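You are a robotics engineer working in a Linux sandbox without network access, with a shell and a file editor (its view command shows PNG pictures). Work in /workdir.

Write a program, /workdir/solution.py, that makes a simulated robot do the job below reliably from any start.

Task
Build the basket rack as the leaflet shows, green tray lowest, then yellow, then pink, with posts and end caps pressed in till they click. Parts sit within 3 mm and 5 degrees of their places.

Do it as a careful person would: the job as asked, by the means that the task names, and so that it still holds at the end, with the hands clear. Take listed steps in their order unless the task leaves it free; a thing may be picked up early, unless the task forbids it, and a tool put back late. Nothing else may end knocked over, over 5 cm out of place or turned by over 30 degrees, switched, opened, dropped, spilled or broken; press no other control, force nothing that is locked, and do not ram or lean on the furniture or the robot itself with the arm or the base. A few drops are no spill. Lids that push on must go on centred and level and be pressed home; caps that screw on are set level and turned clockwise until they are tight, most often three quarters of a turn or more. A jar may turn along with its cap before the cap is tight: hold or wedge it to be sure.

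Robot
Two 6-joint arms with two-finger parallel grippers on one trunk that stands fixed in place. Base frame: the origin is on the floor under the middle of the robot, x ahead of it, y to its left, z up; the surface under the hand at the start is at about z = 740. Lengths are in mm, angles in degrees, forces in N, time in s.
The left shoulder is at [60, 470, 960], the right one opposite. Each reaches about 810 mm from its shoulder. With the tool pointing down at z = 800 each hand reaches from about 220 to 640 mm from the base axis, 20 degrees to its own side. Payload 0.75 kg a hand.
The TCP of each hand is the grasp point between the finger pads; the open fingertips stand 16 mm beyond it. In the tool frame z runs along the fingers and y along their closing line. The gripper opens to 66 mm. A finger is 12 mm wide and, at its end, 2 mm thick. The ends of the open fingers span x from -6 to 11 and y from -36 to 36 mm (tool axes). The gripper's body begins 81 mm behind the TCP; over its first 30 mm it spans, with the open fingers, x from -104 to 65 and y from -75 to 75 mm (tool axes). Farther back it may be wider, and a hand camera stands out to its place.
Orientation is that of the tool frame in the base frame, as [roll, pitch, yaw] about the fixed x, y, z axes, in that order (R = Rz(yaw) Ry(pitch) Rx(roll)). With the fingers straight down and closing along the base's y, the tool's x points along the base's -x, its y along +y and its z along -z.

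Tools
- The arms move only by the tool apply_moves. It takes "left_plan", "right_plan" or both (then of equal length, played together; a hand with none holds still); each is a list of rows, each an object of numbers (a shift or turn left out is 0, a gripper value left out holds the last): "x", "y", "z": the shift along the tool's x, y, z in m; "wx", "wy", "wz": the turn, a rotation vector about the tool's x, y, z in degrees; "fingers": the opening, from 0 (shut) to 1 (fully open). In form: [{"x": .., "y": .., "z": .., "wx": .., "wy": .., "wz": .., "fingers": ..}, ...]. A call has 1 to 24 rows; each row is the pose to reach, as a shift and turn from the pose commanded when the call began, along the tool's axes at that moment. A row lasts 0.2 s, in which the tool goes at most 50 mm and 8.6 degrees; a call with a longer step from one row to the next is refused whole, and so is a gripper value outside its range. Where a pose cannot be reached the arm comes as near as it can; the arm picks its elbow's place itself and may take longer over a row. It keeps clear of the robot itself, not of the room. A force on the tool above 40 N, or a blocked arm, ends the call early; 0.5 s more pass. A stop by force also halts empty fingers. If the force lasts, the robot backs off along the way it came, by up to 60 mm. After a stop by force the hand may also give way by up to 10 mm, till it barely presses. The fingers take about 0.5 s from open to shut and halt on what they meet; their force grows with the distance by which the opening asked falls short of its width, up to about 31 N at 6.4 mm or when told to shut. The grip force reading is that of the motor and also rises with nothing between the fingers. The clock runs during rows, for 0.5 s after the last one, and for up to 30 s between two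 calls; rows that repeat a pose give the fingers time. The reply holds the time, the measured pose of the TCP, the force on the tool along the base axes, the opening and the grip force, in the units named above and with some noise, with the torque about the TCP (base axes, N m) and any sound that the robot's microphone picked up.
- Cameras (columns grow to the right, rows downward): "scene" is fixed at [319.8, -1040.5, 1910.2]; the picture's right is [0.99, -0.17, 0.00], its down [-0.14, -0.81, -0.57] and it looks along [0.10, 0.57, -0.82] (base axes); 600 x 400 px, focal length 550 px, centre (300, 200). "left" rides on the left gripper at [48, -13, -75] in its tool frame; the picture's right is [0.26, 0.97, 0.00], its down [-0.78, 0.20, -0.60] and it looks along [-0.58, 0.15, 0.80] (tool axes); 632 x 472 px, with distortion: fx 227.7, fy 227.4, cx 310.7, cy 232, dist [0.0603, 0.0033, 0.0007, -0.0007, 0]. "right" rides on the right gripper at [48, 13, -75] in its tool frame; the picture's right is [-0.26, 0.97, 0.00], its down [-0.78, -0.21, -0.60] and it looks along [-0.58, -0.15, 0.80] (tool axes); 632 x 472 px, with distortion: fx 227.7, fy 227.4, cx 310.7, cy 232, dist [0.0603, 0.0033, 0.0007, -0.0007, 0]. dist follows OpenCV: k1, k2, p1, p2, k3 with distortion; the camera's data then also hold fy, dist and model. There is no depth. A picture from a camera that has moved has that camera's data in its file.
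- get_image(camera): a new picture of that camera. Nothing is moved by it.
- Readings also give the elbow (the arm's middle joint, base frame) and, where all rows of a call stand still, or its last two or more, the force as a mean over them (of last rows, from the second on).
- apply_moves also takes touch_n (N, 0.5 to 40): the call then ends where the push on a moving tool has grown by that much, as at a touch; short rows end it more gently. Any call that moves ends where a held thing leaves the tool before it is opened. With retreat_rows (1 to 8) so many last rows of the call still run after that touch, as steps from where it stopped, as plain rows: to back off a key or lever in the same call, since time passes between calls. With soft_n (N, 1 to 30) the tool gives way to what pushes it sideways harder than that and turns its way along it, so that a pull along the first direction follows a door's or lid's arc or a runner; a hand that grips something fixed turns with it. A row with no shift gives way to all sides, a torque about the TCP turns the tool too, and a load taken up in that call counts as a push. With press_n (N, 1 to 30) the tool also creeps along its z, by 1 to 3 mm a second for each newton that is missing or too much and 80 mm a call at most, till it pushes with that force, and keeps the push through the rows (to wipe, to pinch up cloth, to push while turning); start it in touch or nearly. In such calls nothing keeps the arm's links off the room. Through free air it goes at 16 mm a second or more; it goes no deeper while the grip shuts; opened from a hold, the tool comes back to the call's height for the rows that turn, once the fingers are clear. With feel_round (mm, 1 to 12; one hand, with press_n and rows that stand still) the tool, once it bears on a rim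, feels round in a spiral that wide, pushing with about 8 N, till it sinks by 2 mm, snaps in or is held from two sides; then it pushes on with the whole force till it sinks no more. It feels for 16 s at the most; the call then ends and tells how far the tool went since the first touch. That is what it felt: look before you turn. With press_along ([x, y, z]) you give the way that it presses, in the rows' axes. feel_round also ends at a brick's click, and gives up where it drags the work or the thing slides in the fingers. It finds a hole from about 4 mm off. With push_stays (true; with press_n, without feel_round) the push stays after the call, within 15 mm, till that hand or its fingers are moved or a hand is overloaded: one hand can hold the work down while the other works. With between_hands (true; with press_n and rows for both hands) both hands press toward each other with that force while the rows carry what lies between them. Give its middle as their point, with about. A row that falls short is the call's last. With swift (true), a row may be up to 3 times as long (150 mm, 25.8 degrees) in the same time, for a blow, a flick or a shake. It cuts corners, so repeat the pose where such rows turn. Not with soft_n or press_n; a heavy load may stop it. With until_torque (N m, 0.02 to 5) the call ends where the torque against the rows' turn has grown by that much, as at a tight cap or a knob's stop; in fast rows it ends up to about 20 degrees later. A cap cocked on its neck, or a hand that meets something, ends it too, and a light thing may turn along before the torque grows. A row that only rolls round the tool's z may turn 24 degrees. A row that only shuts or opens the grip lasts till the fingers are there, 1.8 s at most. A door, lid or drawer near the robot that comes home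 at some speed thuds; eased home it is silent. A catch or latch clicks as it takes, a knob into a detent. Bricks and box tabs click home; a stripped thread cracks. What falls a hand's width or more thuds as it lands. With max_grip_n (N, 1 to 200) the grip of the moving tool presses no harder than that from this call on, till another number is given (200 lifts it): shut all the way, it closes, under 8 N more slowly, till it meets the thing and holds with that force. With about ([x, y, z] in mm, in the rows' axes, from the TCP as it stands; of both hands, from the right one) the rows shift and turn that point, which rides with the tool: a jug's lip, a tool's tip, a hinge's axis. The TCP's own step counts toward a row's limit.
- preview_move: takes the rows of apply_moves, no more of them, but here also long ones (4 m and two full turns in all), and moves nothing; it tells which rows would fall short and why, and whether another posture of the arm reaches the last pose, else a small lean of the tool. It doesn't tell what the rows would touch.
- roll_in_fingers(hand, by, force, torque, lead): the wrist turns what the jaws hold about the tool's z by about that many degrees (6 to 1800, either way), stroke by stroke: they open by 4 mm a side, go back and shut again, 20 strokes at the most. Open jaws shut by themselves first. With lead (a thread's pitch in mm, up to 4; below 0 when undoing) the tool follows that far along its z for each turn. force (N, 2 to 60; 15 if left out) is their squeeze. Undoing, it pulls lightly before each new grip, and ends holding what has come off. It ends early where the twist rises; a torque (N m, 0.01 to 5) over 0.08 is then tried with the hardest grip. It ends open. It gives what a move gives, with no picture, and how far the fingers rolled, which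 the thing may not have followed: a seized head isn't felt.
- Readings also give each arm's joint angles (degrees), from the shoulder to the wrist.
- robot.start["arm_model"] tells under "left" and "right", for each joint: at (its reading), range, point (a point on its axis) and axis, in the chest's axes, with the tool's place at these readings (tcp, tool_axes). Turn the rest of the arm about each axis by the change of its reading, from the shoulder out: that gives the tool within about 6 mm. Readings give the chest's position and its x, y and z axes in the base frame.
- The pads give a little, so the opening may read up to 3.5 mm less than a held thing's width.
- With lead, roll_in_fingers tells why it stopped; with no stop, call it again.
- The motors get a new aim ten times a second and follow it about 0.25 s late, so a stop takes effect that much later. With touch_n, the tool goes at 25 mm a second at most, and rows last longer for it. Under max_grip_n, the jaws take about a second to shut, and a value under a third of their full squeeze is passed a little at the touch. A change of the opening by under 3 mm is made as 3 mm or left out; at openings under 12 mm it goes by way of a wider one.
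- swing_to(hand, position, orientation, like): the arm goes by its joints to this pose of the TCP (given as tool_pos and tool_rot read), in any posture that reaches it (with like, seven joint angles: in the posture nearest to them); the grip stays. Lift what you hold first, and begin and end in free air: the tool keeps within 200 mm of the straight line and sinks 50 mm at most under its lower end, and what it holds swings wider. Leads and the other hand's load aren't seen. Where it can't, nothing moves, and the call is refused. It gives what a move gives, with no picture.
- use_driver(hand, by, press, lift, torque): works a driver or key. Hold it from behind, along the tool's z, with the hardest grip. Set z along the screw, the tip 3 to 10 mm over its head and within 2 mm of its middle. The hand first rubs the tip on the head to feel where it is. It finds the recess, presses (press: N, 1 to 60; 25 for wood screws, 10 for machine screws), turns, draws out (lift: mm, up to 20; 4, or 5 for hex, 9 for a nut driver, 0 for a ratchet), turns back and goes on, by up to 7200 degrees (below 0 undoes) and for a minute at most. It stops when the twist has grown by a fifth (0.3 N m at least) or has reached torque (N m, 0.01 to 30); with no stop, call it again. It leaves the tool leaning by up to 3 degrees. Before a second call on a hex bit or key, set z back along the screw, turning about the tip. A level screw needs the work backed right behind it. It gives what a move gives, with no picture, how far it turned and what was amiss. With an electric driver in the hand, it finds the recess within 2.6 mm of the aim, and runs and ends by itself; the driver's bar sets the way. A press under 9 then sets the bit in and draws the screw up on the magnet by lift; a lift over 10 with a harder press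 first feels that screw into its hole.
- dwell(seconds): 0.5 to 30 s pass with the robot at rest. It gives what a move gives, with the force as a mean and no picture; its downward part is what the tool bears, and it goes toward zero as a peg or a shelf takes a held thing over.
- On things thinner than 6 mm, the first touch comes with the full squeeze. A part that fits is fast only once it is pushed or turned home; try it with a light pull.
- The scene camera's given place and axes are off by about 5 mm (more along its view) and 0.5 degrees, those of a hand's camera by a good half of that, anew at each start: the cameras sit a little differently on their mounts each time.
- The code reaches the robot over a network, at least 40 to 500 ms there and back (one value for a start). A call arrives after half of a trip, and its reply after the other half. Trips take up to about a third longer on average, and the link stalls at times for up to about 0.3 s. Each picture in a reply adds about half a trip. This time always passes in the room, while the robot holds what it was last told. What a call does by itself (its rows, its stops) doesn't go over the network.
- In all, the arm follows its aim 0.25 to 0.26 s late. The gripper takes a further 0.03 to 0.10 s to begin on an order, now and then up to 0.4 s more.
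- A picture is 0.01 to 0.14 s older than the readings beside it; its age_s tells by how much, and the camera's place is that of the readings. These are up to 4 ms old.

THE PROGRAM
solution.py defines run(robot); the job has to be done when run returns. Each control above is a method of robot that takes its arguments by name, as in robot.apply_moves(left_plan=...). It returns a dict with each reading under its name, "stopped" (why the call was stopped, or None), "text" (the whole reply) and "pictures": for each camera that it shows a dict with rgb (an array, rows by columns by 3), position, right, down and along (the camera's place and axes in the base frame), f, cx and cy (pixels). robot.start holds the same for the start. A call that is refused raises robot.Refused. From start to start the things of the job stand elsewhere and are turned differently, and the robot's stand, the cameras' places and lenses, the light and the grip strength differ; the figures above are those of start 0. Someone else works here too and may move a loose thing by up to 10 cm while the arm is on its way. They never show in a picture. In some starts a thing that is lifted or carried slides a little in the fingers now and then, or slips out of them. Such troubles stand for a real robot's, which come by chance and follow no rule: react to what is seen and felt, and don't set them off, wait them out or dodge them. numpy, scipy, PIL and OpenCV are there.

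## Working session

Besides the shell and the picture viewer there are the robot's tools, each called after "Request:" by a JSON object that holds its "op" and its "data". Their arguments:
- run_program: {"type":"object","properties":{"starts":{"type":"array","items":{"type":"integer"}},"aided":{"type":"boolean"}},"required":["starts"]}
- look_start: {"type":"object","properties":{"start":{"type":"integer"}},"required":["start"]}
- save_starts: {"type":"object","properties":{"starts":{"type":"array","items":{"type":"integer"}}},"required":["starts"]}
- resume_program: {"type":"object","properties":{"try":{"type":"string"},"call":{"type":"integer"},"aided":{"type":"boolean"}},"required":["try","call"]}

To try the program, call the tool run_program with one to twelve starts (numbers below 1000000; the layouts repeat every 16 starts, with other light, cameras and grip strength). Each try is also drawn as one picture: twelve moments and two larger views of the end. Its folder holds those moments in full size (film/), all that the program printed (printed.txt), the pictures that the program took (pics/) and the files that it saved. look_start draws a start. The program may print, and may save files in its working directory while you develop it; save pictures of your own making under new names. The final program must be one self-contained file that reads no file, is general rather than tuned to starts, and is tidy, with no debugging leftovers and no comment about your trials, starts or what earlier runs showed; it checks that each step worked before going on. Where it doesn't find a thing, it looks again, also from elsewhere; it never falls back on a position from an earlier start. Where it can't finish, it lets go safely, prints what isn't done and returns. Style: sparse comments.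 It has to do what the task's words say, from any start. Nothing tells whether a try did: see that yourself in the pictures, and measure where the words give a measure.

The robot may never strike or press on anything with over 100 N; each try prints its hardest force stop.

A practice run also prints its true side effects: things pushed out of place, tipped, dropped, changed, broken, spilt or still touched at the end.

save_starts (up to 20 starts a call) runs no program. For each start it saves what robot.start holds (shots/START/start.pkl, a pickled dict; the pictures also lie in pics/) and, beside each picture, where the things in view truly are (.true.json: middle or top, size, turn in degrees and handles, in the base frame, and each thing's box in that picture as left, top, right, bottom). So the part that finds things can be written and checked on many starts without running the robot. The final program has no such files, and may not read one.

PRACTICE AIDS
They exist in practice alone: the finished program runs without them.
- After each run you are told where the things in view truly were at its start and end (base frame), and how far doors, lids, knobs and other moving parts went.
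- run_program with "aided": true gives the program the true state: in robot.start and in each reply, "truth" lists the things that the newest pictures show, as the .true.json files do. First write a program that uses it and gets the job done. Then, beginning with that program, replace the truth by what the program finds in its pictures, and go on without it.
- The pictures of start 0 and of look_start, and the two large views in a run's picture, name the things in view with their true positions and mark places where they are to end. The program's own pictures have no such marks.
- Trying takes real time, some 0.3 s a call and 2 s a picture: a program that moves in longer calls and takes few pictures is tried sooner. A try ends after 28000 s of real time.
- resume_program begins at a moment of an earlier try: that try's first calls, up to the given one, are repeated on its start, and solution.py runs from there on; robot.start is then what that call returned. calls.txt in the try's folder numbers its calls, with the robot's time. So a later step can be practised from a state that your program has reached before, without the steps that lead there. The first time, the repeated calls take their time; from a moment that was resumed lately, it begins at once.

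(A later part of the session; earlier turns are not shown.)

```bash
cd /workdir && cp dev/final_038.py solution.py && cat dev/job.py
```

```text
'# The job'
'# Survey poses: x, y, z, bearing, lean, roll.'
TOUR={'right':[(420,-620,950,0,-22,0),(420,-470,950,10,-22,0),(500,-400,930,-25,-8,0),(410,-310,940,0,-22,0),(390,-170,930,20,-18,0),(490,-230,930,45,0,0),
               (530,-170,930,5,28,0),(540,-270,930,85,30,0),(560,-200,930,45,40,150),(530,-40,930,50,40,150),(480,0,930,55,20,0)],
      'left':[(410,260,950,0,-22,0),(380,120,930,-15,-18,0),(490,190,930,15,-3,0),(540,250,930,-85,30,0),(490,30,930,-45,15,0),
              (560,160,930,-45,40,-150),(470,-60,920,-55,38,-150),(420,0,920,-45,18,0)]}
class Job(World):
    """Carries out the moves. busy is the arm at work, held its part, carried its tray, focus the place to look at after a fault."""
    def __init__(s,robot):
        s.bot=Bot(robot); super().__init__([s.bot.arm['right'],s.bot.arm['left']])
        s.busy=s.arms[0]; s.held=s.carried=s.focus=s.intent=None; s.dice=np.random.default_rng(0); s.parked=set(); s.lost=0; s.strayed=set(); s.retry=False; s.rest=None
    def other(s,arm): return s.arms[arm is s.arms[0]]
    def other_solids(s,arm): return arm_solids(s.other(arm),s.other(arm).q)
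    def load(s,arm):
        if s.held and arm is s.busy: return skin_of(s.held.kind,s.held.o,s.held.a)
    def travel(s,arm,q,w=None):
        way=route(arm,s.room(extra=s.other_solids(arm)),arm.q,q,max(w or 0,arm.width),s.load(arm))
        if not way: raise Fault('no clear way')
        s.parked.discard(arm); arm.follow(way,w and min(1,w/66),False)
    def park(s,arm):
        if arm not in s.parked:
            s.travel(arm,ik(arm.h,[300,SH[arm.h][1]*1.1,1050],DOWN)); s.parked.add(arm)
    def go(s,arm,q,w=None):
        s.park(s.other(arm))
        if not s.held: s.busy=arm
        s.travel(arm,q,w)

    def survey(s):
        views=[]
        for arm in s.arms:
            own=[]
            for pose in TOUR[arm.h]:
                s.go(arm,ik(arm.h,np.array(pose[:3],float),toolR(*pose[3:]))); own.append(arm.look())
            arm.wood=wood_tone(own); views+=own
            for v in own: v.kinds=kinds(v,arm.wood)
        s.study(views)
    def study(s,views):
        """Calibrates the arms on the trays and maps the table."""
        trays=np.array([rough_tray(views,c)[1] for c in COLOURS])
        for sure,margin in ((40,4),(8,1.5)):
            seen=[(v,k,find_grid(v,COLOURS[k],*flat(t),sure)) for v in views for k,t in enumerate(trays) if np.hypot(*(v.p[:2]-t[:2]))<420]
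            seen=[(v,k,g['R'].T@(v.p-g['p']),g['R'].T@v.R) for v,k,g in seen if g and g['n']>45 and g['margin']>margin]
            trays=s.bot.calibrate(seen,trays)
            for v in views: s.bot.arm[v.hand].place(v)
        note('cal',trays.ravel())
        s.trays={c:flat(t) for c,t in zip(COLOURS,trays)}; s.edges,s.leaflet,s.holders=furniture(views)
        s.strayed={c for k,c in enumerate(COLOURS) if not any(sighting[1]==k for sighting in seen)}; s.update_parts(views); s.focus=s.trays['green'][0]
    def update_parts(s,views,centre=None):
        """Brings the loose parts up to date, on the whole table or round a centre."""
        near,right,left=s.edges; free=(MAPX>near)&(MAPY>right)&(MAPY<left)&(MAPX<900); cells=np.stack([MAPX,MAPY],-1)
        if s.leaflet is not None: u,w=local(s.leaflet,MAPX,MAPY); free&=(u<-10)|(abs(w)>300)
        away=np.zeros(free.shape) if centre is None else np.hypot(MAPX-centre[0],MAPY-centre[1])
        free&=away<240; seen=lambda z:cv2.erode((top_map(views,z+11,['white'])[1]>.15).astype(np.uint8),np.ones((15,15),np.uint8))>0
        standing=[] if centre is None else s.check_sockets(views); floors=[]; upright=np.ones(free.shape,bool) if s.leaflet is None else (u<-130)|(abs(w)>300)
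        for v in views:
            for part in s.fitted()+standing: v.hide(part.shape,part.o,UP)
        for n,(p,R) in enumerate(s.trays[c] for c in COLOURS):
            gap=rect_gap(plan_of(p,R),cells,(128,76)); inside=gap==0; free&=~inside; upright&=gap>20
            if n>=s.top and centre is not None: floors.append((p[2]+GRID_Z,inside&(away<240),rect_gap(plan_of(p,R),cells,(114,62))==0))
        cell=lambda p:tuple(np.clip((p.c[:2]-cells[0,0])//2,0,np.array(free.shape)-1).astype(int))
        for z,area,level in [(TABLE,free,upright)]+floors:
            area=area&seen(z)
            if not area.any(): continue
            sure=area&(away<170); found=[p for p in find_parts(views,area,level,z,centre is not None) if sure[cell(p)]]
            s.loose=found+[p for p in s.loose if not sure[cell(p)] and all(np.linalg.norm(p.c-f.c)>15 for f in found)]
        s.loose+=standing; note('parts',sum(p.kind=='post' for p in s.loose),sum(p.kind=='cap' for p in s.loose))
    def check_sockets(s,views):
        """The parts that stand loose in the rack's open sockets."""
        out=[]
        for k in s.vacant():
            H=s.socket(k); part=s.lodger(k); s.loose=[p for p in s.loose if p is not part]
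            if len(seen_in(views,H))>1:
                part=max((Part(s.kind,H-UP*d,UP).refit(views,(1.5,1.5,2),4,floor=H[2]+1) for d in (2,6)),key=lambda p:p.good)
                x,y,z=part.o+part.a*(part.long-8); pale=top_map(views,z,['pale'],np.array([[x]]),np.array([[y]]))[0].item(); note('  socket',k,round(part.good,2),round(pale,2))
                if part.good<.45 or pale<.5: continue
            if part and s.bot.snaps>len(s.seated): s.seated.add((s.top,k))
            elif part: out.append(part)
        return out
    def vantages(s,arm,c,far=(220,),leans=(0,15,30),skip=()):
        """Costs and postures from which the arm's camera sees a point past the fingers and their load."""
        room=s.room(); sight=s.room(skip); home=bearing(c-SH[arm.h]); load=s.load(arm); out=[]
        for turn in (0,-25,25,-50,50):
            for lean in leans:
                for side in (0,) if load is None else (-.55,.55):
                    for dist in far:
                        R=toolR(home+turn,lean); d=R@unit([-.1,side,1]); q=arm.solve(c-d*dist-R@MOUNT[arm.h][0],R)
                        if q is None or (room.posture(arm,q,66 if load is None else 21,load)<[15,TABLE+105]).any(): continue
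                        if sight.gap(c-d*np.arange(60,dist,15)[:,None])>3: out.append((strain(q)+abs(turn)/100+abs(q[5])/150+abs(dist-far[0])/200+ramp(lean,30,55),q))
        return sorted(out,key=lambda t:t[0])
    def look(s,arm):
        v=arm.look()
        if s.held and arm is s.busy: s.check_held(arm,v); p,R=v.tool; v.hide(s.held.shape,p+R@s.held.o,R@s.held.a)
        return v
    def look_round(s,c,n=3):
        """Pictures of a place from a few well-spread points."""
        arms=[s.busy] if s.held else s.arms; views=[]; c=np.array(c,float)
        options=[(cost+(arm is not s.busy)+.5*s.dice.random(),arm,q) for arm in arms for cost,q in s.vantages(arm,c,(220,300,160),(0,15,30,42,52))]
        while options and len(views)<n:
            crowd=lambda arm,q:sum(3*ramp(np.linalg.norm(fk(arm.h,q)[0]-v.tool[0]),140,0) for v in views)
            _,arm,q=options.pop(int(np.argmin([cost+crowd(arm,q) for cost,arm,q in options])))
            s.go(arm,q,None if s.held else 66); views.append(s.look(arm))
        return views
    def see_tray(s,v,colour,pose=None,sure=4,pivot=(0,0,0)):
        for part in s.fitted():
            if part.o[2]>s.trays[COLOURS[s.top]][0][2]: v.hide(part.shape,part.o,UP)
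        n=COLOURS.index(colour); p,R=pose or s.trays[colour]; g=find_grid(v,colour,p,R,sure,pivot,TABLE+n*TIER if n<=s.top and not pose else None)
        if not g: note('  grid',colour,None); return None
        shift=np.linalg.norm(g['p']-p+(g['R']-R)@pivot); note('  grid',colour[0],g['n'],round(g['margin']),round(g['cost']),round(shift,1))
        as_expected=g['n']>24 and shift<5 and g['margin']>1 and g['cost']<18
        if as_expected or trusted(g) and shift<2.5*sure: return g['p'],g['R']
    def confirm_tray(s,v,colour,sure=4):
        pose=s.see_tray(v,colour,sure=sure)
        if not pose: s.strayed.add(colour); raise Fault(f'the {colour} tray is not where it was')
        s.place_tray(colour,*pose)
    def update_trays(s,views):
        """Brings the trays in view up to date; the next one to go on the rack may be at any height."""
        for n,colour in list(enumerate(COLOURS))[s.top:]:
            heights=[TABLE+n*TIER*(n==s.top)]
            if n==s.top+1: heights=TABLE+np.arange(0,n*TIER+30,27.5)
            old=bearing(s.trays[colour][1][:,0]); found=[]
            for (score,t),z in sorted(((rough_tray(views,colour,z),z) for z in heights),key=lambda t:-t[0][0])[:3]:
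                if score>.2 and not found:
                    t[2]=old+(t[2]-old+90)%180-90; found=[g for g in (find_grid(v,colour,*flat(t,z),30) for v in views) if trusted(g)]
            if found: g=max(found,key=lambda g:g['n']); s.place_tray(colour,g['p'],g['R']); s.strayed.discard(colour); note('  tray',colour,g['p'],to_rpy(g['R']))
        s.check_stacked()
    def check_stacked(s):
        if s.top<2 and not s.vacant():
            p,R=s.trays[COLOURS[s.top+1]]; below=flat(s.rack,TABLE+(s.top+1)*TIER); e=(p+FEET@R.T)[:,None]-(below[0]+FEET@below[1].T)
            s.top+=bool((np.abs(e)<[7,7,4.5]).all(2).any(1).all())
    def rescan(s,c):
        rims=[p[2]+44 for p,R in s.trays.values() if rect_gap(plan_of(p,R),c)<25]; c=np.r_[c[:2],max([TABLE]+rims)]
        views=s.look_round(c); note('rescan',np.array(c),len(views))
        if views: s.update_trays(views); s.update_parts(views,c)
    def search_table(s,everywhere=False):
        """Looks from place to place for as long as a tray or a part is missing."""
        near,right,left=s.edges
        spots=[np.array([near+x,y,TABLE]) for x in (100,290,470) for y in np.linspace(right+120,left-120,5)]
        p,R=flat(s.rack); ring=[(-185,0),(185,0),(-85,135),(85,135),(-85,-135),(85,-135),(0,0)]
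        spots=[c for c in spots if rect_gap(s.rack,c)>70]+[p+R@[u,v,0] for u,v in ring]
        beside=[s.trays[colour][0]+Rz(t)[:,0]*100 for colour in s.strayed for t in (180,60,300,120,240,0)]
        for c in beside+sorted(spots,key=lambda c:np.hypot(*(c-s.focus)[:2])):
            if everywhere or s.strayed or s.lacking()>s.lost: s.rescan(c)
        s.lost=s.lacking()
    def lacking(s):
        known=[p.kind for p in s.loose+[s.held] if p]+['cap' if n==2 else 'post' for n,_ in s.seated]
        return max(0,8-known.count('post'))+max(0,4-known.count('cap'))

    def recheck(s,part,views):
        """Measures a loose part anew and tells whether it still lies about as planned."""
        fit=part.refit(views,(3,3,1.5),3,(12,8,5,3,2))
        if part.kind=='post' and abs(part.a[2])<.7:
            fit=fit.settle(views,trust=.1)
            if fit.good<.7: fit=max(fit,part.settle(views,True,.1),key=lambda p:p.good)
        if part.kind=='cap' and len(views)>1 and (fit.good<.72 or fit.a[2]<.9): fit=fit.tumble(views,.08)
        note('  part',fit.c-part.c,round(fit.good,2),'turned'*bool(fit.a@part.a<0))
        needed=.4 if part.kind=='post' else .58 if len(views)>1 else .3
        if min(fit.good,fit.refit(views[-1:],(1,1,1),1,(3,2)).good+.1)<needed: raise Fault('the part is not where it was')
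        fit=fit.level(); same=fit.a@part.a>.97 and np.linalg.norm(fit.c-part.c)<8; part.o,part.a=fit.o,fit.a
        return same
    def take(s,arm,part,g):
        s.focus=part.c; s.intent=arm,grip_pose(part,g); s.go(arm,g['q'],g['w']); views=[arm.look()]
        if not s.recheck(part,views): return False
        p,R=grip_pose(part,g); arm.line(way_in(g,p,R)[1],R); views.append(arm.look())
        if not s.recheck(part,views): return False
        for other in s.loose:
            if other is not part and np.linalg.norm(other.c-part.c)<90:
                fit=other.refit(views,(2,2,1),2)
                if fit.good>.45: other.o,other.a=fit.o,fit.a
        found=try_grip(arm,s.room([part]),part,g,g['variants'])
        if not found: return False
        g=found[1]; p,R=grip_pose(part,g); pre=way_in(g,p,R)[1]
        arm.servo(p+(pre-p)*.45,R,n=2,fingers=g['w']/66); e=arm.servo(p,R,step=6)
        if np.linalg.norm(e)>4.5: raise Fault('the fingers did not reach the part')
        arm.grip(0); note('  grip',e,arm.width,round(g['gap'],1))
        if not 16<arm.width<24: raise Fault('the grip missed')
        s.held=held_as(part,g); s.loose.remove(part)
        arm.line(arm.pose()[0]+UP*45,R,step=10,free=False)
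        return True
    def check_held(s,arm,v):
        """Measures how the held part sits in the fingers."""
        h=s.held; cams=[(v,*arm.eye())]; pivot=-h.o@h.a; c=h.o+pivot*h.a; side=np.cross(h.a,[0,1,0])
        if arm.width<14: raise Fault('the part has left the fingers')
        if h.vague: return
        fit=lambda o,a:fit_round(h.shape,o,a,cams,(2,.7,2),3,pivot,bias=.15); worth=lambda f:f['good']+.5*f['ends']
        best=fit(h.o,h.a)
        if worth(best)<(1.15 if h.kind=='post' else .9):
            note('  held poor',round(best['good'],2),round(best['ends'],2))
            starts=[(c+h.a*d+side*e-rv([0,t,0])@h.a*pivot,rv([0,t,0])@h.a) for d in (0,-5,5,-11,11) for e in (0,-4,4) for t in (0,-10,10)]
            best=max([best]+[fit(*t) for t in starts],key=lambda f:worth(f)-.05*(f is not best))
            if h.kind=='post':
                back=max((fit(best['o']+best['a']*(h.long+d),-best['a']) for d in (0,7,-7)),key=worth)
                if worth(back)>worth(best)+.15: best=back
        note('  held',best['o']-h.o,round(np.degrees(np.linalg.norm(best['a']-h.a)),1),round(best['good'],2),round(best['ends'],2))
        h.good=best['good']*(best['a']@h.a>.9)
        if h.kind=='cap':
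            '# A poor outline says little about the distance from the camera.'
            sight=unit(h.c-arm.eye()[0]); best['o']-=sight*((best['o']-h.o)@sight)*ramp(best['good'],.9,.65)
        if best['good']>.3: h.o,h.a=best['o'],best['a']
    def find_socket(s,v,H):
        """Whether the socket's place is in view, and its middle if its rim was found."""
        f=fit_round(RING,H,UP,[(v,v.p,v.R)],(2,2,.4),.01,reach=(6,4,3,2)); note('  ring',f['o']-H,round(f['good'],2),f['n'])
        return f['n']>11,f['o'] if f['good']>.4 and f['n']>11 else None
    def press(s,arm,most,sink):
        """Pushes straight down, harder and harder, till a snap is heard."""
        q0=arm.qc; p0=arm.pose()[0]; snaps=s.bot.snaps
        with suppress(Fault):
            for force in range(4,most+1,4):
                arm.lean([-UP*force]*2,q0)
                if s.bot.snaps>snaps or np.linalg.norm(arm.pose()[0]-p0)>sink: break
            note('  press',force,arm.pose()[0]-p0,arm.force); arm.lean([-UP*f for f in (force/2+2,4,4)],q0)
    def rub(s,arm):
        """Stirs a held part on its socket's rim, so that its chamfer can draw it in."""
        side=3 if s.held.kind=='cap' else 1.5
        arm.lean([-UP*3]+[Rz(t)[:,0]*side-UP*6 for t in range(0,720,60)]+[-UP*6,-UP*2],arm.qc)
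    def seat(s,arm,sockets):
        """Takes the held part to one of the sockets and presses it home."""
        colour=COLOURS[s.top]; plan=s.plan_socket(arm,s.held,sockets,s.room())[1]
        if not plan: return s.lay(arm,s.other(arm))
        centre=s.trays[colour][0]+UP*GRID_Z; s.focus=centre
        options=s.vantages(arm,centre,(200,250),(0,15,30,42))
        if options: s.go(arm,min(options,key=lambda t:t[0]+np.abs(t[1]-plan[2]).sum()/100)[1])
        v=s.look(arm)
        if options: s.confirm_tray(v,colour)
        plan=s.plan_socket(arm,s.held,sockets,s.room())[1]
        if not plan or s.held.good<.58: return s.lay(arm,s.other(arm))
        k,R,q=plan; s.intent=arm,(s.socket(k)-R@s.held.o,R); s.go(arm,q); snaps=s.bot.snaps; H=s.insert(arm,k,R)
        if s.bot.snaps==snaps: s.press(arm,28,5)
        if s.bot.snaps==snaps: s.standing(arm,H)
        p,R=arm.pose(); s.held=None; arm.grip(32); arm.line(p-R[:,2]*38+UP*8,R,step=10,free=False)
        for _ in range(3):
            if s.bot.snaps==snaps: s.press_home(arm,s.standing(arm,H),R)
        if s.bot.snaps==snaps: s.loose.append(s.standing(arm,H)); raise Fault('the part does not click')
        s.seated.add((s.top,k))
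    def insert(s,arm,k,R0):
        """Lowers the held part into a socket, trying round about if it misses; returns the socket's place."""
        colour=COLOURS[s.top]; held=s.held; H=s.socket(k); snaps=s.bot.snaps; back=-unit(R0[:,2]*[1,1,0]+1e-9)
        def aim(dz,off=0):
            R=rv(np.degrees(np.cross(R0@held.a,UP)))@R0; return H+UP*dz+off-R@held.o,R
        def error(): p,R=arm.pose(); return p+R@held.o-H
        def measure():
            nonlocal H
            v=s.look(arm); pose=s.see_tray(v,colour)
            if held.good<.45: raise Fault('the part has shifted in the fingers')
            if pose: s.place_tray(colour,*pose)
            shown,ring=s.find_socket(v,s.socket(k))
            if shown and not pose and ring is None: raise Fault('the socket is not where it was')
            H=s.socket(k) if ring is None else ring
            return shown or pose
        arm.line(*aim(30)); arm.line(*aim(13),step=8); measure()
        for n,off in enumerate([0,back]+[2.3*Rz(t)@back for t in (0,180,60,240,300,120)]):
            arm.line(*aim(5,off),step=6)
            if not measure() and n>1: break
            arm.servo(*aim(4,off),tol=np.array([.9,.9,2]),n=3)
            note('  at',error()); arm.path([aim(dz,off) for dz in (1,-.5,-1.5,-2.5,-5.5)],step=1.5,free=False); note('  in',error(),arm.force)
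            if -2.8<=error()[2]<2.5: s.rub(arm); note('  rub',error(),arm.force)
            if error()[2]<-2.8 or s.bot.snaps>snaps: return H
            arm.line(*aim(6),step=4,free=False)
        raise Fault('the part does not enter the socket')
    def standing(s,arm,H):
        """Measures a part that should stand in its socket. One that is still held has to match well, or it would fall when let go."""
        v=arm.look(); shape=Part(s.kind,H,UP).shape
        f=fit_round(shape,H-UP*6,UP,[(v,v.p,v.R)],(.7,.7,1.5),3,floor=H[2]+1); note('  stands','held'*bool(s.held),s.kind,f['o']-H,np.degrees(f['a'][:2]),round(f['good'],2),round(f['ends'],2))
        if f['good']<.3 or s.held and f['good']+f['ends']<.9: raise Fault('the part does not stand in its socket')
        return Part(s.kind,f['o'],f['a'])
    def press_home(s,arm,part,R):
        """Presses a part that stands in its socket on its top, with shut fingers."""
        corner=TIPS[(TIPS@R[2]).argmin()]; depth=5 if part.kind=='post' else 0; back=arm.pose()[0]
        p=part.o+part.a*part.long+unit(R[:,2]*[1,1,0])*depth*.5-R@corner; above=np.r_[back[:2],p[2]+14]
        arm.line(above,R); arm.grip(0); arm.servo(p+UP*8,R,tol=1,n=3); arm.servo(p+UP*2,R,n=2,step=4); arm.line(p-UP*(depth+1.5),R,step=2,free=False)
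        note('  touch',arm.pose()[0]-p,arm.force); s.press(arm,32,8); arm.line(p+UP*14,R,step=6,free=False); arm.line(above,R); arm.grip(32); arm.line(back,R)
    def fetch(s,arm,part,g,k):
        if s.take(arm,part,g): s.seat(arm,[k])
    def relay(s,arm,part,g,taker):
        if s.take(arm,part,g): s.lay(arm,taker)
    def push(s,arm,way,R,shift=0):
        arm.servo(way[1]+shift,R,n=2); arm.servo(way[2]+shift,R,step=6,n=2); arm.line(way[3],R,step=6,free=False); arm.line(way[4],R,step=10)
    def nudge(s,arm,part,way,R):
        s.focus=part.c; arm.mishaps.append((way[2],R)); s.go(arm,arm.solve(way[0],R),0)
        if s.recheck(part,[arm.look()]): s.push(arm,way,R,part.c-s.focus); s.rescan(part.c+(way[3]-way[2])*.8)
    def shove(s,arm,colour,way,R):
        p,axes=s.trays[colour]; s.focus=p; s.intent=arm,(way[2],R); s.go(arm,arm.solve(way[0],R),0); s.push(arm,way,R)
        s.focus=p+(way[3]-way[2])*.9; s.place_tray(colour,s.focus,axes); s.rescan(s.focus)
    def lay(s,arm,taker):
        s.look(arm); plan=next(filter(None,(s.plan_lay(arm,s.held,to)[1] for to in (taker,arm,None))),None)
        if not plan: raise Fault('no place to lay the part')
        p,R,part=plan; s.focus=part.c; s.intent=arm,(p,R); s.go(arm,arm.solve(p+UP*60,R)); s.look(arm)
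        R=rv(np.degrees(np.cross(R@s.held.a,part.a)))@R; p=part.o-R@s.held.o; p[2]=max(p[2]+.3,TABLE+1.5-(jaws(21)@R[2]).min())
        arm.line(p+UP*10,R); arm.servo(p,R,step=4,n=2); s.held=None; s.loose.append(part); arm.grip(32); arm.line(p+UP*60,R,step=10)
        s.recheck(part,[arm.look()])

    def take_tray(s,colour,arm,grip,goal):
        """Drags or carries a tray to a place on the table, or stacks it on the rack."""
        stacking=goal[0][2]>TABLE+50; eye=None; s.intent=arm,grip.tool(*s.trays[colour])
        if stacking:
            eye=s.watch(arm,colour,grip,goal); turn=Rz(180*(goal[1][:,0]@s.trays[COLOURS[s.top]][1][:,0]<0)); p,R=s.trays[COLOURS[s.top]]
            goal=flat(plan_of(p,R@turn),p[2]+TIER+32)
        s.focus=s.trays[colour][0]; way,R=rim_way(grip,s.trays[colour]); s.busy=arm
        (s.travel if stacking else s.go)(arm,arm.solve(way[3],R),grip.w)
        for k in (2,1):
            s.confirm_tray(arm.look(),colour)
            way,R=rim_way(grip,s.trays[colour]); arm.servo(way[k],R,tol=1.5,n=2)
        arm.servo(way[0],R,tol=1,step=7,n=3); arm.grip(0); note('  rim',arm.width,arm.force)
        if not 3<arm.width<(19 if grip.drag else 15): raise Fault('the grip missed the rim')
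        s.rest=s.trays[colour]; s.carried=colour,grip,arm.bias
        if grip.drag: arm.follow(s.plan_haul(arm,colour,grip,s.rest,goal),free=False)
        elif stacking: s.carry(arm,colour,grip,goal); s.lower_on_posts(arm,eye,colour,grip,turn)
        else: s.carry(arm,colour,grip,(goal[0]+UP*20,goal[1])); s.set_down(arm,grip,goal)
        s.let_go(arm)
        s.confirm_tray((eye or arm).look(),colour,15 if grip.drag else 6); note('  put',s.trays[colour][0],to_rpy(s.trays[colour][1]))
        if stacking:
            s.check_stacked()
            if COLOURS[s.top]!=colour: raise Fault('the tray does not sit on the posts')
    def set_down(s,arm,grip,goal):
        arm.line(*grip.tool(goal[0]+UP*8,goal[1]),step=6); arm.line(*grip.tool(*goal),step=4,free=False)
    def put_back(s,arm):
        """Takes the tray back to where it lay, as high as may be, since its far end may hang low."""
        colour,grip,_=s.carried; p,R=grip.tray(*arm.pose()); now=flat(plan_of(p,R),p[2])
        lifts=(120,80,45,10) if np.hypot(*(p-s.rest[0])[:2])>25 else (4,)
        arm.follow(s.plan_haul(arm,colour,grip,now,(s.rest[0]+UP*20,s.rest[1]),lifts),free=False); s.set_down(arm,grip,s.rest)
    def let_go(s,arm):
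        colour,grip,arm.bias=s.carried; pose=grip.tray(*arm.pose()); s.carried=None
        if arm.width<3 and not grip.drag and s.tray_gap(s.rack,plan_of(*pose))>0: pose=flat(plan_of(*pose))
        s.place_tray(colour,*pose); s.focus=pose[0]
        arm.grip(grip.w); p,R=arm.pose(); arm.line(p-R[:,2]*48,R,step=8); arm.line(p-R[:,2]*48+UP*35,R)
    def plan_haul(s,arm,colour,grip,*course):
        Q=haul(arm,s.room([colour],extra=s.other_solids(arm)),grip,*course)[1]
        if Q is None: raise Fault('no clear way for the tray')
        return [arm.exact(*arm.nominal(q),q,2) for q in Q[1:]]
    def check_carried(s,arm,colour,grip):
        v=arm.look(); p,R=grip.tray(*v.tool); c=p+R@grip.pivot
        for droop in (0,8,16,24):
            Rd=R@rv([0,-droop*np.sign(grip.pivot[0]),0]); pose=s.see_tray(v,colour,(c-Rd@grip.pivot,Rd),4,grip.pivot)
            if pose: note('  carried',to_rv(R.T@pose[1])); return grip.adjust(v.tool,pose)
        raise Fault('the tray is not in the hand')
    def carry(s,arm,colour,grip,goal):
        """Takes the gripped tray to the goal in stages, checking each time how it sits in the fingers."""
        arm.gain=.6; s.rest=flat(plan_of(*s.rest),s.rest[0][2]); p,R=grip.tool(*s.rest); arm.line(p+UP*30,R,step=6); s.check_carried(arm,colour,grip)
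        Q=s.plan_haul(arm,colour,grip,(s.rest[0]+UP*30,s.rest[1]),goal)
        for stage in np.array_split(Q,len(Q)//7+1): arm.follow(stage); s.check_carried(arm,colour,grip)
    def watch(s,arm,colour,grip,goal):
        """Sets the other hand where its camera sees the rack's top and the tray that is to come."""
        eye=s.other(arm); top=COLOURS[s.top]; s.focus=s.trays[top][0]
        Q=haul(arm,s.room([colour]),grip,s.trays[colour],goal)[1]; c=goal[0]-UP*75; skin=grip.skin()
        aside=lambda room:all(room.posture(arm,q,12,skin)[0]>=20 for q in Q[::-2])
        options=[q for _,q in s.vantages(eye,c,(300,340,380,420),(42,50,58),[colour]) if aside(Room(arm_solids(eye,q)))]
        if not options: eye=arm; options=[q for _,q in s.vantages(arm,c,(220,300),skip=[colour])]
        if not options: raise Fault('no place to see the rack from')
        s.go(eye,options[0],66); s.confirm_tray(eye.look(),top)
        return eye
    def leg_errors(s,pose,turn):
        p,R=s.trays[COLOURS[s.top]]
        return pose[0]+FEET@pose[1].T-p-(FEET+UP*TIER)@(R@turn).T
    def lower_on_posts(s,arm,eye,colour,grip,turn):
        """The far legs go in first: that end rides on the posts under its own weight till it drops in."""
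        top=COLOURS[s.top]; end=-np.sign(grip.pivot[0]); far=FEET[:,0]*end>0
        def measure(hanging):
            v=eye.look(); p,R=arm.pose(); below=s.see_tray(v,top)
            pose=s.see_tray(v,colour,grip.tray(p,R),7) or s.see_tray(arm.look(),colour,grip.tray(p,R),6,grip.pivot)
            if not pose: raise Fault('the tray is not in the hand')
            if below: s.place_tray(top,*below)
            if hanging: grip.adjust((p,R),pose)
            note('  legs',s.leg_errors(pose,turn)[~far].mean(0),s.leg_errors(pose,turn)[far].mean(0),arm.force); return s.leg_errors(pose,turn)
        def aim(near,away,off=(0,0,0)):
            p,R=s.trays[top]
            return grip.tool(p+R[:,2]*(TIER+(near+away)/2)+off,R@turn@Ry(end*np.degrees((near-away)/252)))
        def stir(near,away,r): return [aim(near,away,Rz(t)[:,0]*r) for t in range(0,720,60)]+[aim(near,away)]
        measure(True)
        for _ in range(5):
            arm.line(*aim(24,20),step=6); measure(True); arm.servo(*aim(20,15),n=3,step=6); measure(True)
            arm.line(*aim(16,1),step=2,free=False)
            for r in (0,1.5,2.5):
                if r: arm.path(stir(16,1,r),step=3,free=False)
                if measure(False)[far,2].max()<7: break
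            else: continue
            arm.path([aim(z,0) for z in (13,11,10,9,6)],step=2,free=False)
            for r in (0,1.5,2.5):
                if r: arm.path(stir(7,0,r)+[aim(6,0)],step=3,free=False)
                if measure(False)[:,2].max()<8.7: break
            else: continue
            arm.line(*aim(-1,-1),step=2,free=False)
            if measure(False)[:,2].max()<5: return
        raise Fault('the legs do not enter the posts')

    def back_off(s):
        """After a fault: frees the hand, unless it still holds a post or cap, and raises it."""
        arm=s.busy
        if s.intent: s.intent[0].mishaps.append(s.intent[1]); s.intent=None
        if s.held and arm.width<14: s.held=None; s.focus=np.r_[arm.pose()[0][:2],TABLE]
        if s.carried:
            s.strayed.add(s.carried[0])
            if arm.width>3 and not s.carried[1].drag:
                with suppress(Fault): s.put_back(arm)
            return s.let_go(arm)
        if not s.held: arm.grip(max(arm.width,30))
        p,R=arm.pose()
        for step in (UP*45,UP*30-R[:,2]*25,-R[:,2]*30):
            if arm.solve(p+step,R) is not None: return arm.line(p+step,R,step=10)
    def step(s):
        """Makes one move, or tells that there is none."""
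        s.search_table(); s.retry=s.held is not None and not s.retry
        if s.held:
            if s.retry and s.held.kind==s.kind and not s.misplaced(): s.seat(s.busy,[k for k in s.far_first() if not s.lodger(k)])
            else: s.lay(s.busy,s.busy)
            return True
        move=not s.strayed and s.next_move()
        if move: getattr(s,move[0])(*move[1:])
        return bool(move)
    def build(s):
        troubled=searched=False
        for _ in range(70):
            try:
                if troubled:
                    troubled=False; s.back_off()
                    if s.focus is not None: s.rescan(s.focus)
                if s.focus is None: s.survey()
                if len(s.seated)==12: return
                if s.step(): searched=False
                elif searched: return
                else: searched=True; s.search_table(True)
            except (Fault,ValueError) as fault: print(f'Trouble: {fault}'); troubled=True
    def finish(s):
        """Puts down whatever a hand still holds and takes both hands clear."""
        for _ in range(3):
            with suppress(Fault):
                if s.held or s.carried: s.back_off()
                if s.held: s.lay(s.busy,None)
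        for arm in s.arms:
            with suppress(Fault): s.park(arm)
    def undone(s):
        left=[]
        for n,colour in enumerate(COLOURS):
            missing=sum((n,k) not in s.seated for k in range(4))
            if n>s.top: left.append(f'the {colour} tray is not on the rack')
            if missing: left.append(f'the {colour} tray lacks {missing} of its '+('end caps' if n==2 else 'posts'))
        if s.bot.snaps<len(s.seated): left.append('a part that had clicked has come loose again')
        return left
def run(robot):
    job=Job(robot)
    try: job.build()
    finally:
        job.finish(); left=job.undone()
        print('Not done: '+'; '.join(left)+'.' if left else 'The rack is built: all posts and end caps have clicked.')
```

```bash
cd /workdir && cat dev/world.py
```

```text
'# What to do next'
COLOURS=('green','yellow','pink'); DECK=slab(np.zeros(3),np.eye(3),[-100,0,700],[264,720,136],-10)
def rect_gap(t,P,half=(140,88)):
    u,v=local(t,P[...,0],P[...,1]); return np.hypot(np.maximum(abs(u)-half[0],0),np.maximum(abs(v)-half[1],0))
def rect_edge(t,half=(140,88)): return block([-half[0],-half[1]],half,15)@Rz(t[2])[:2,:2].T+t[:2]
def over(x,a,scale): return max(0,(x-a)/scale)**2
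def spans(P): return np.array([np.hypot(*(P[...,:2]-SH[h][:2]).T) for h in SH])
def fitting(trays,n,k):
    p,R=trays[COLOURS[n]]; return Part('cap' if n==2 else 'post',p+R@SOCKETS[k]-UP*SPIGOT,UP)
class World:
    """What is known of the things on the table, and the choice of the next move."""
    def __init__(s,arms):
        s.arms=arms; s.trays={}; s.loose=[]; s.seated=set(); s.top=0; s.holders=[]; s.leaflet=None; s.edges=None; s.site=None; s.drags=0
    @property
    def rack(s): return plan_of(*s.trays[COLOURS[s.top]])
    @property
    def kind(s): return 'cap' if s.top==2 else 'post'
    def socket(s,k): p,R=s.trays[COLOURS[s.top]]; return p+R@SOCKETS[k]
    def fitted(s): return [fitting(s.trays,n,k) for n,k in s.seated]
    def vacant(s): return [k for k in range(4) if (s.top,k) not in s.seated]
    def lodger(s,k): return next((p for p in s.loose if p.a[2]>.9 and np.linalg.norm(p.o-s.socket(k))<12),None)
    def place_tray(s,colour,p,R):
        n=COLOURS.index(colour); s.trays[colour]=p,R
        if n<=s.top:
            for i in range(s.top+1):
                if i!=n: s.trays[COLOURS[i]]=flat(plan_of(p,R),p[2]+(i-n)*TIER)
    def room(s,skip=(),tiers=0,extra=()):
        """The things in the way; with tiers, as they will be when the rack has so many trays and their posts."""
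        S=[DECK,*extra]+[slab(*flat(t),[0,0,12],[100,17,12]) for t in s.holders]+[slab(*flat(t),[0,0,1],[115,17,1]) for t in s.holders]
        if s.leaflet is not None:
            p,R=flat(s.leaflet); S+=[slab(p,R@Ry(26),[20,0,148],[20,212,152],-8),slab(p,R,[130,0,60],[75,212,60],-8)]
        trays,seated=s.trays,s.seated
        if tiers: trays={**trays,**{COLOURS[n]:flat(s.site,TABLE+n*TIER) for n in range(tiers)}}; seated=[(n,k) for n in range(min(tiers,2)) for k in range(4)]
        S+=[slab(p+R@c,R@turn,[0,0,0],half) for colour,(p,R) in trays.items() if colour not in skip for c,half,turn in TRAY]
        S+=[solid_of(fitting(trays,n,k)) for n,k in seated if COLOURS[n] not in skip]
        S+=[solid_of(p) for p in s.loose if p not in skip and not (tiers>1 and p.kind=='post' and (p.a[2]>.7 or COLOURS[2] in skip))]
        return Room(S)
    def fixed_gap(s,t):
        """Room between a tray at t and the holders, the leaflet and the table's edges."""
        E=rect_edge(t); near,right,left=s.edges
        gaps=[rect_gap(h,E,(115,17)).min() for h in s.holders]+[E[:,0].min()-near,near+680-E[:,0].max(),E[:,1].min()-right+8,left-E[:,1].max()+8]
        if s.leaflet is not None: gaps.append(rect_gap(s.leaflet+np.r_[Rz(s.leaflet[2])[:2,0]*100,0],E,(100,212)).min()-8)
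        return min(gaps)
    def part_gap(s,t,part): return rect_gap(t,part.o+part.a*np.linspace(0,part.long,5)[:,None]).min()-11
    def tray_gap(s,t,other): return rect_gap(t,np.vstack([rect_edge(other),other[:2]])).min()
    def site_cost(s,t):
        p,R=flat(t); rims=spans(p+np.array([[-135,0,0],[135,0,0]])@R.T).min(1)
        cost=sum(over(d,680,25)+over(d,708,5) for d in spans(p+SOCKETS@R.T).min(0))+sum(over(d,630,30) for d in rims)+over(-s.fixed_gap(t),-45,25)+over(t[1]+450,s.edges[2],10)
        cost+=sum(2.5*(g<8)+.4*(g<45) for g in (s.part_gap(t,part) for part in s.loose))
        return cost+sum(2*(s.tray_gap(t,plan_of(*s.trays[c]))<15) for c in COLOURS[1:])
    def choose_site(s):
        sites=[np.array([x,y,-90.]) for x in np.arange(460,700,10) for y in np.arange(-160,120,10)]
        s.site=min((t for t in sites if s.fixed_gap(t)>12),key=s.site_cost,default=s.rack)
    def misplaced(s):
        """Whether the green tray is still bare and worth moving to the site."""
        return not s.seated and s.drags<6 and s.site_cost(s.rack)>s.site_cost(s.site)+3
    def plan_fetch(s,parts,sockets):
        """Cheapest way to take one of the parts straight to one of the sockets: cost, arm, part, grip."""
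        ranks=sorted((p for p in s.loose if p.kind==s.kind),key=lambda p:p.c[1]); best=12,None; room=s.room(); seats={}
        def onward(arm,held):
            key=arm.h,held.o.round().tobytes(),held.a.round(2).tobytes()
            if key not in seats: seats[key]=s.plan_socket(arm,held,sockets,room)[0]
            return seats[key]
        for part in parts:
            for arm in s.arms:
                leftish=(ranks.index(part)+.5)/len(ranks); bias=2*(1-leftish if arm.h=='left' else leftish)
                if np.hypot(*(part.c-SH[arm.h])[:2])>790: continue
                cost,g=plan_grip(arm,s.room([part]),part,lambda held:onward(arm,held),best[0]-bias)
                if g: best=cost+bias,(arm,part,g)
        return best[1]
    def plan_socket(s,arm,held,sockets,room):
        for k in sockets:
            if not held.vague and np.hypot(*(s.socket(k)-SH[arm.h])[:2])<790:
                cost,R,q=plan_seat(arm,room,held,s.socket(k))
                if R is not None: return cost+blindness(arm,held),(k,R,q)
        return np.inf,None
    def in_reach(s,arm,k):
        """Whether the arm gets to a socket with a grip that it can take on the table."""
        part=Part(s.kind,s.socket(k),UP); grips=[g for _,g,_ in grip_styles(part) if g['r'][0]==1 and g['lean']<60 and not g['flip']]
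        return any(s.plan_socket(arm,held_as(part,g),[k],s.room())[0]<9 for g in grips)
    def far_first(s):
        return sorted(s.vacant(),key=lambda k:-spans(s.socket(k)).min())
    def hemmed_in(s):
        """Parts that no hand could take once the rack stands."""
        return [p for p in s.loose if s.part_gap(s.site,p)<130 and not any(plan_grip(arm,s.room([p],3),p,limit=5)[1] for arm in s.arms)]
    def plan_lay(s,arm,held,taker,skip=()):
        """A clear spot to lay a held part down where the arm taker, if any, can take it well: cost, tool pose, part."""
        near,right,left=s.edges; room=s.room(skip); later=s.room(skip,3); spots=[]
        for x in np.arange(near+50,near+400,15):
            for y in np.arange(right+80,left-60,20):
                c=np.array([x,y,TABLE+11]); far=max(np.hypot(*(c-SH[a.h])[:2]) for a in (arm,taker or arm)); close=np.hypot(*(c-SH[arm.h])[:2])
                gap=min(room.gap(c[None],80),rect_gap(s.site,c)-50,x-near)
                if far<680 and gap>28: spots.append((over(far,480,100)+over(-close,-380,80)+over(-gap,-80,30),len(spots),c))
        best=np.inf,None; down=np.cross(held.a,[0,1,0]); down=unit(down*np.sign(down[2]))
        for cost,_,c in sorted(spots)[:40]:
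            if cost>=best[0]: break
            if held.kind=='cap' and held.a[2]<0: ways=[(R,Part('cap',c-UP*11,UP)) for R in turns(held,UP)[::2]]
            else:
                axes=[Rz(az)[:,0] for az in range(0,360,20)]; own=np.column_stack([held.a,down,np.cross(held.a,down)])
                ways=[(np.column_stack([a,-UP,np.cross(a,-UP)])@own.T,Part(held.kind,c-a*held.long/2,a)) for a in axes]
            for R,part in ways:
                p=part.o-R@held.o; p[2]=max(p[2],TABLE+1.5-(jaws(21)@R[2]).min()); Q=[arm.solve(t,R) for t in (p,p+UP*60)]
                if any(q is None for q in Q) or np.ptp(Q,axis=0).max()>45: continue
                skin=skin_of(part.kind,part.o,part.a); gap=min(room.gap(skin,40),skin[:,0].min()-near)
                total=cost+strain(Q[0])+arm.regret(p,R)+squeeze(gap-14)+squeeze(room.hand(arm.h,p,R,34)-4)
                if total<best[0] and not taker: best=total,(p,R,part)
                elif total<best[0]:
                    more,g=plan_grip(taker,later,part,limit=min(4,best[0]-total))
                    if g: best=total+more,(p,R,part)
        return best
    def plan_relay(s,parts,taker=None):
        """Cheapest way to lay one of the parts down in a better place: arm, part, grip, taker."""
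        best=20,None
        for part in parts:
            for arm in s.arms:
                to=taker or arm; lays={}
                def onward(held):
                    key=round(np.degrees(np.arccos(held.a[2]))),held.a[0]>0
                    if key not in lays: lays[key]=s.plan_lay(arm,held,to,[part])[0]
                    return lays[key]
                if np.hypot(*(part.c-SH[arm.h])[:2])>790: continue
                cost,g=plan_grip(arm,s.room([part]),part,onward,best[0])
                if g: best=cost,(arm,part,g,to)
        return best[1]
    def plan_nudge(s,parts):
        """Cheapest push with shut fingers that gets one of the parts out of a corner."""
        near,right,left=s.edges; pushes=[]
        for part in parts:
            if part.kind=='post' and abs(part.a[2])>.7: continue
            room=s.room([part]); skin=skin_of(part.kind,part.o,part.a)*[1,1,0]+UP*(part.c[2]+3)
            space=lambda c:sum(room.gap(c+tube(r,[6],16))>0 for r in range(14,50,5))
            for d,at in push_points(part):
                for stroke in range(15,140,15):
                    x,y,_=part.c+d*(stroke+60)
                    if room.gap(skin+d*stroke)<min(0,room.gap(skin))-2 or x<near or not right<y<left or spans(part.c+d*stroke).min()>700: break
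                    gain=space(part.c+d*stroke)
                    if gain>space(part.c)+1: pushes.append((stroke/70+.7*(8-gain),len(pushes),part,room,d*stroke,at))
        return s.plan_push(pushes)
    def plan_shove(s,point,span):
        """Cheapest lengthwise push on the rack's foot that brings a point within span of a shoulder."""
        p,R=flat(s.rack); built=COLOURS[:s.top+1]; others=[plan_of(*s.trays[c]) for c in COLOURS[s.top+1:]]; room=s.room(built); pushes=[]
        gap=lambda t:min([s.fixed_gap(t)+8]+[s.tray_gap(t,o) for o in others]+[s.part_gap(t,part) for part in s.loose])
        excess=lambda shift:over(spans(point+shift).min(),span,12)
        for d in (R[:,0],-R[:,0]):
            for stroke in range(30,150,15):
                if gap(plan_of(p+d*stroke,R))<min(2,gap(s.rack)): break
                if excess(d*stroke)<excess(0)-2: pushes.append((stroke/70+excess(d*stroke),len(pushes),built[-1],room,d*stroke,p-d*140+UP*42))
        return s.plan_push(pushes)
    def plan_push(s,pushes):
        """Picks from pushes, given as (cost, number, thing, room without it, stroke, place to push on), the cheapest that an arm can make: arm, thing, way, tool axes."""
        best=np.inf,None; whole=s.room(); turns=[toolR(az,lean,roll) for az in range(0,360,30) for lean in (5,25,43,56) for roll in (0,60,-60,120,-120)]
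        for cost,_,thing,room,stroke,at in sorted(pushes):
            if cost>=best[0]: break
            for arm,R in product(s.arms,turns):
                way=push_way(R,at,stroke)
                if arm.solve(way[2],R) is None or whole.hand(arm.h,way[2],R,0)<-1.5: continue
                Q=[arm.solve(p,R) for p in way]
                if any(q is None for q in Q) or np.ptp(Q,axis=0).max()>50: continue
                gap=min([whole.hand(arm.h,p,R,0) for p in way[:3]]+[room.hand(arm.h,p,R,0) for p in [*np.linspace(way[2],way[3],7),way[4]]])
                total=cost+squeeze(gap)+max(map(strain,Q))+arm.regret(way[2],R)
                if total<best[0]: best=total,(arm,thing,way,R)
        return best[1]
    def perch(s,colour): return flat(s.site,TABLE+COLOURS.index(colour)*TIER+32)
    def plan_carry(s,colour,goal,start=None,room=None,limit=12):
        """Cheapest way to take a tray to a goal: cost, (arm, grip, goal)."""
        start=start or s.trays[colour]; room=room or s.room([colour]); best=limit,None
        grips=[(1+.4*(abs(lean)>20),RimGrip(side,lean,LOCK)) for side in (0,180) for lean in (20,-20,35,-35)]
        if max(start[0][2],goal[0][2])<TABLE+5:
            grips+=[(.3+abs(along)/100+abs(lean)/100,RimGrip(side,lean,8,along)) for side in (0,90,180,270) for lean in (5,-5,30,-30) for along in (0,40,-40)]
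            grips+=[(tilt/18+abs(along)/100,RimGrip(side,lean,tilt,along)) for side in (90,270) for lean in (5,-5) for tilt in (28,45) for along in (0,40,-40)]
        options=[]
        for arm in s.arms:
            for extra,grip in grips:
                for end in (goal,(goal[0],goal[1]@Rz(180))):
                    turn=np.linalg.norm(to_rv(start[1].T@end[1]))
                    if turn<(100 if grip.drag else 150): options.append((extra+turn/90,len(options),arm,grip,end))
        for cost,_,arm,grip,end in sorted(options):
            for pose in (start,end):
                if cost<best[0]: cost+=rim_cost(arm,room,grip,pose)
            if cost<best[0]: cost+=haul(arm,room,grip,start,end)[0]
            if cost<best[0]: best=cost,(arm,grip,end)
        return best
    def plan_shift(s,colour):
        """A move of a tray to a clear place from which it can be lifted onto the rack."""
        now=plan_of(*s.trays[colour]); others=[plan_of(*s.trays[c]) for c in COLOURS if c!=colour]+[s.site]; goals=[]
        square=now[2]-(now[2]+180)%180+90
        for yaw in {now[2],square,(now[2]+square)/2}:
            for dx in range(-240,121,15):
                for dy in range(-240,241,15):
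                    t=np.array([now[0]+dx,now[1]+dy,yaw]); p,R=flat(t); rim=spans(p+np.array([[-135,0,0],[135,0,0]])@R.T).min()
                    cost=np.hypot(dx,dy)/150+abs(yaw-square)/60+over(rim,560,40)+over(-rim,-400,40)
                    if cost>8 or np.hypot(dx,dy)<30: continue
                    gap=min(s.fixed_gap(t),*(s.tray_gap(t,o)-4 for o in others))
                    if gap>2: gap=min([gap]+[s.part_gap(t,part) for part in s.loose])
                    if gap>2: goals.append((cost+over(-gap,-35,16),len(goals),t))
        best=np.inf,None; tried=[]; later=s.room([colour],COLOURS.index(colour))
        for cost,_,t in sorted(goals):
            if cost+2>=best[0] or len(tried)>14: break
            if any(np.abs(t-o).max()<25 for o in tried): continue
            tried.append(t); then,onward=s.plan_carry(colour,s.perch(colour),flat(t),later)
            first,move=s.plan_carry(colour,flat(t)) if onward else (0,None)
            if move and cost+first+then<best[0]: best=cost+first+then,move
        return best[1]
    def next_move(s):
        """The next thing to do, as the name of a Job method and its arguments."""
        if s.site is None: s.choose_site()
        if s.misplaced():
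            for colour in COLOURS[1:]:
                if s.tray_gap(s.site,plan_of(*s.trays[colour]))<10:
                    move=s.plan_shift(colour)
                    if move: return 'take_tray',colour,*move
            move=s.plan_relay([p for p in s.loose if s.part_gap(s.site,p)<6])
            if move: return 'relay',*move
            move=s.plan_carry('green',flat(s.site))[1]; s.drags+=1
            if move: return 'take_tray','green',*move
        s.site=s.rack; order=s.far_first(); parts=[p for p in s.loose if p.kind==s.kind]; urgent=s.hemmed_in() if s.top<2 else []
        first=[p for p in urgent if p in parts]; remote=[]
        def rescue():
            move=s.plan_relay(urgent)
            if move: return 'relay',*move
            move=s.plan_nudge([p for p in urgent if s.part_gap(s.site,p)<12])
            return move and ('nudge',*move)
        for k in order:
            move=s.lodger(k) and s.plan_fetch([s.lodger(k)],[k])
            if move: return 'fetch',*move,k
        for k in order:
            move=s.plan_fetch(first,[k])
            if not move and (len(order)-order.index(k)<=2 or any(s.part_gap(s.site,p)<0 for p in urgent)):
                saving=rescue()
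                if saving: return saving
            move=move or s.plan_fetch(parts,[k])
            if move: return 'fetch',*move,k
            taker=min(s.arms,key=lambda a:np.linalg.norm(s.socket(k)-SH[a.h]))
            if s.in_reach(taker,k): move=s.plan_relay(parts,taker)
            else: remote.append(k)
            if move: return 'relay',*move
        for k in remote:
            move=s.plan_shove(s.socket(k),700)
            if move: return 'shove',*move
        if order: move=s.plan_nudge(parts); return move and ('nudge',*move)
        saving=rescue()
        if saving: return saving
        colour=COLOURS[s.top+1]; move=s.plan_carry(colour,s.perch(colour))[1] or s.plan_shift(colour)
        if move: return 'take_tray',colour,*move
        p,R=flat(s.rack); move=s.plan_shove(p+R[:,0]*135*np.sign(R[:,0]@(s.trays[colour][0]-p)),620)
        return move and ('shove',*move)
```

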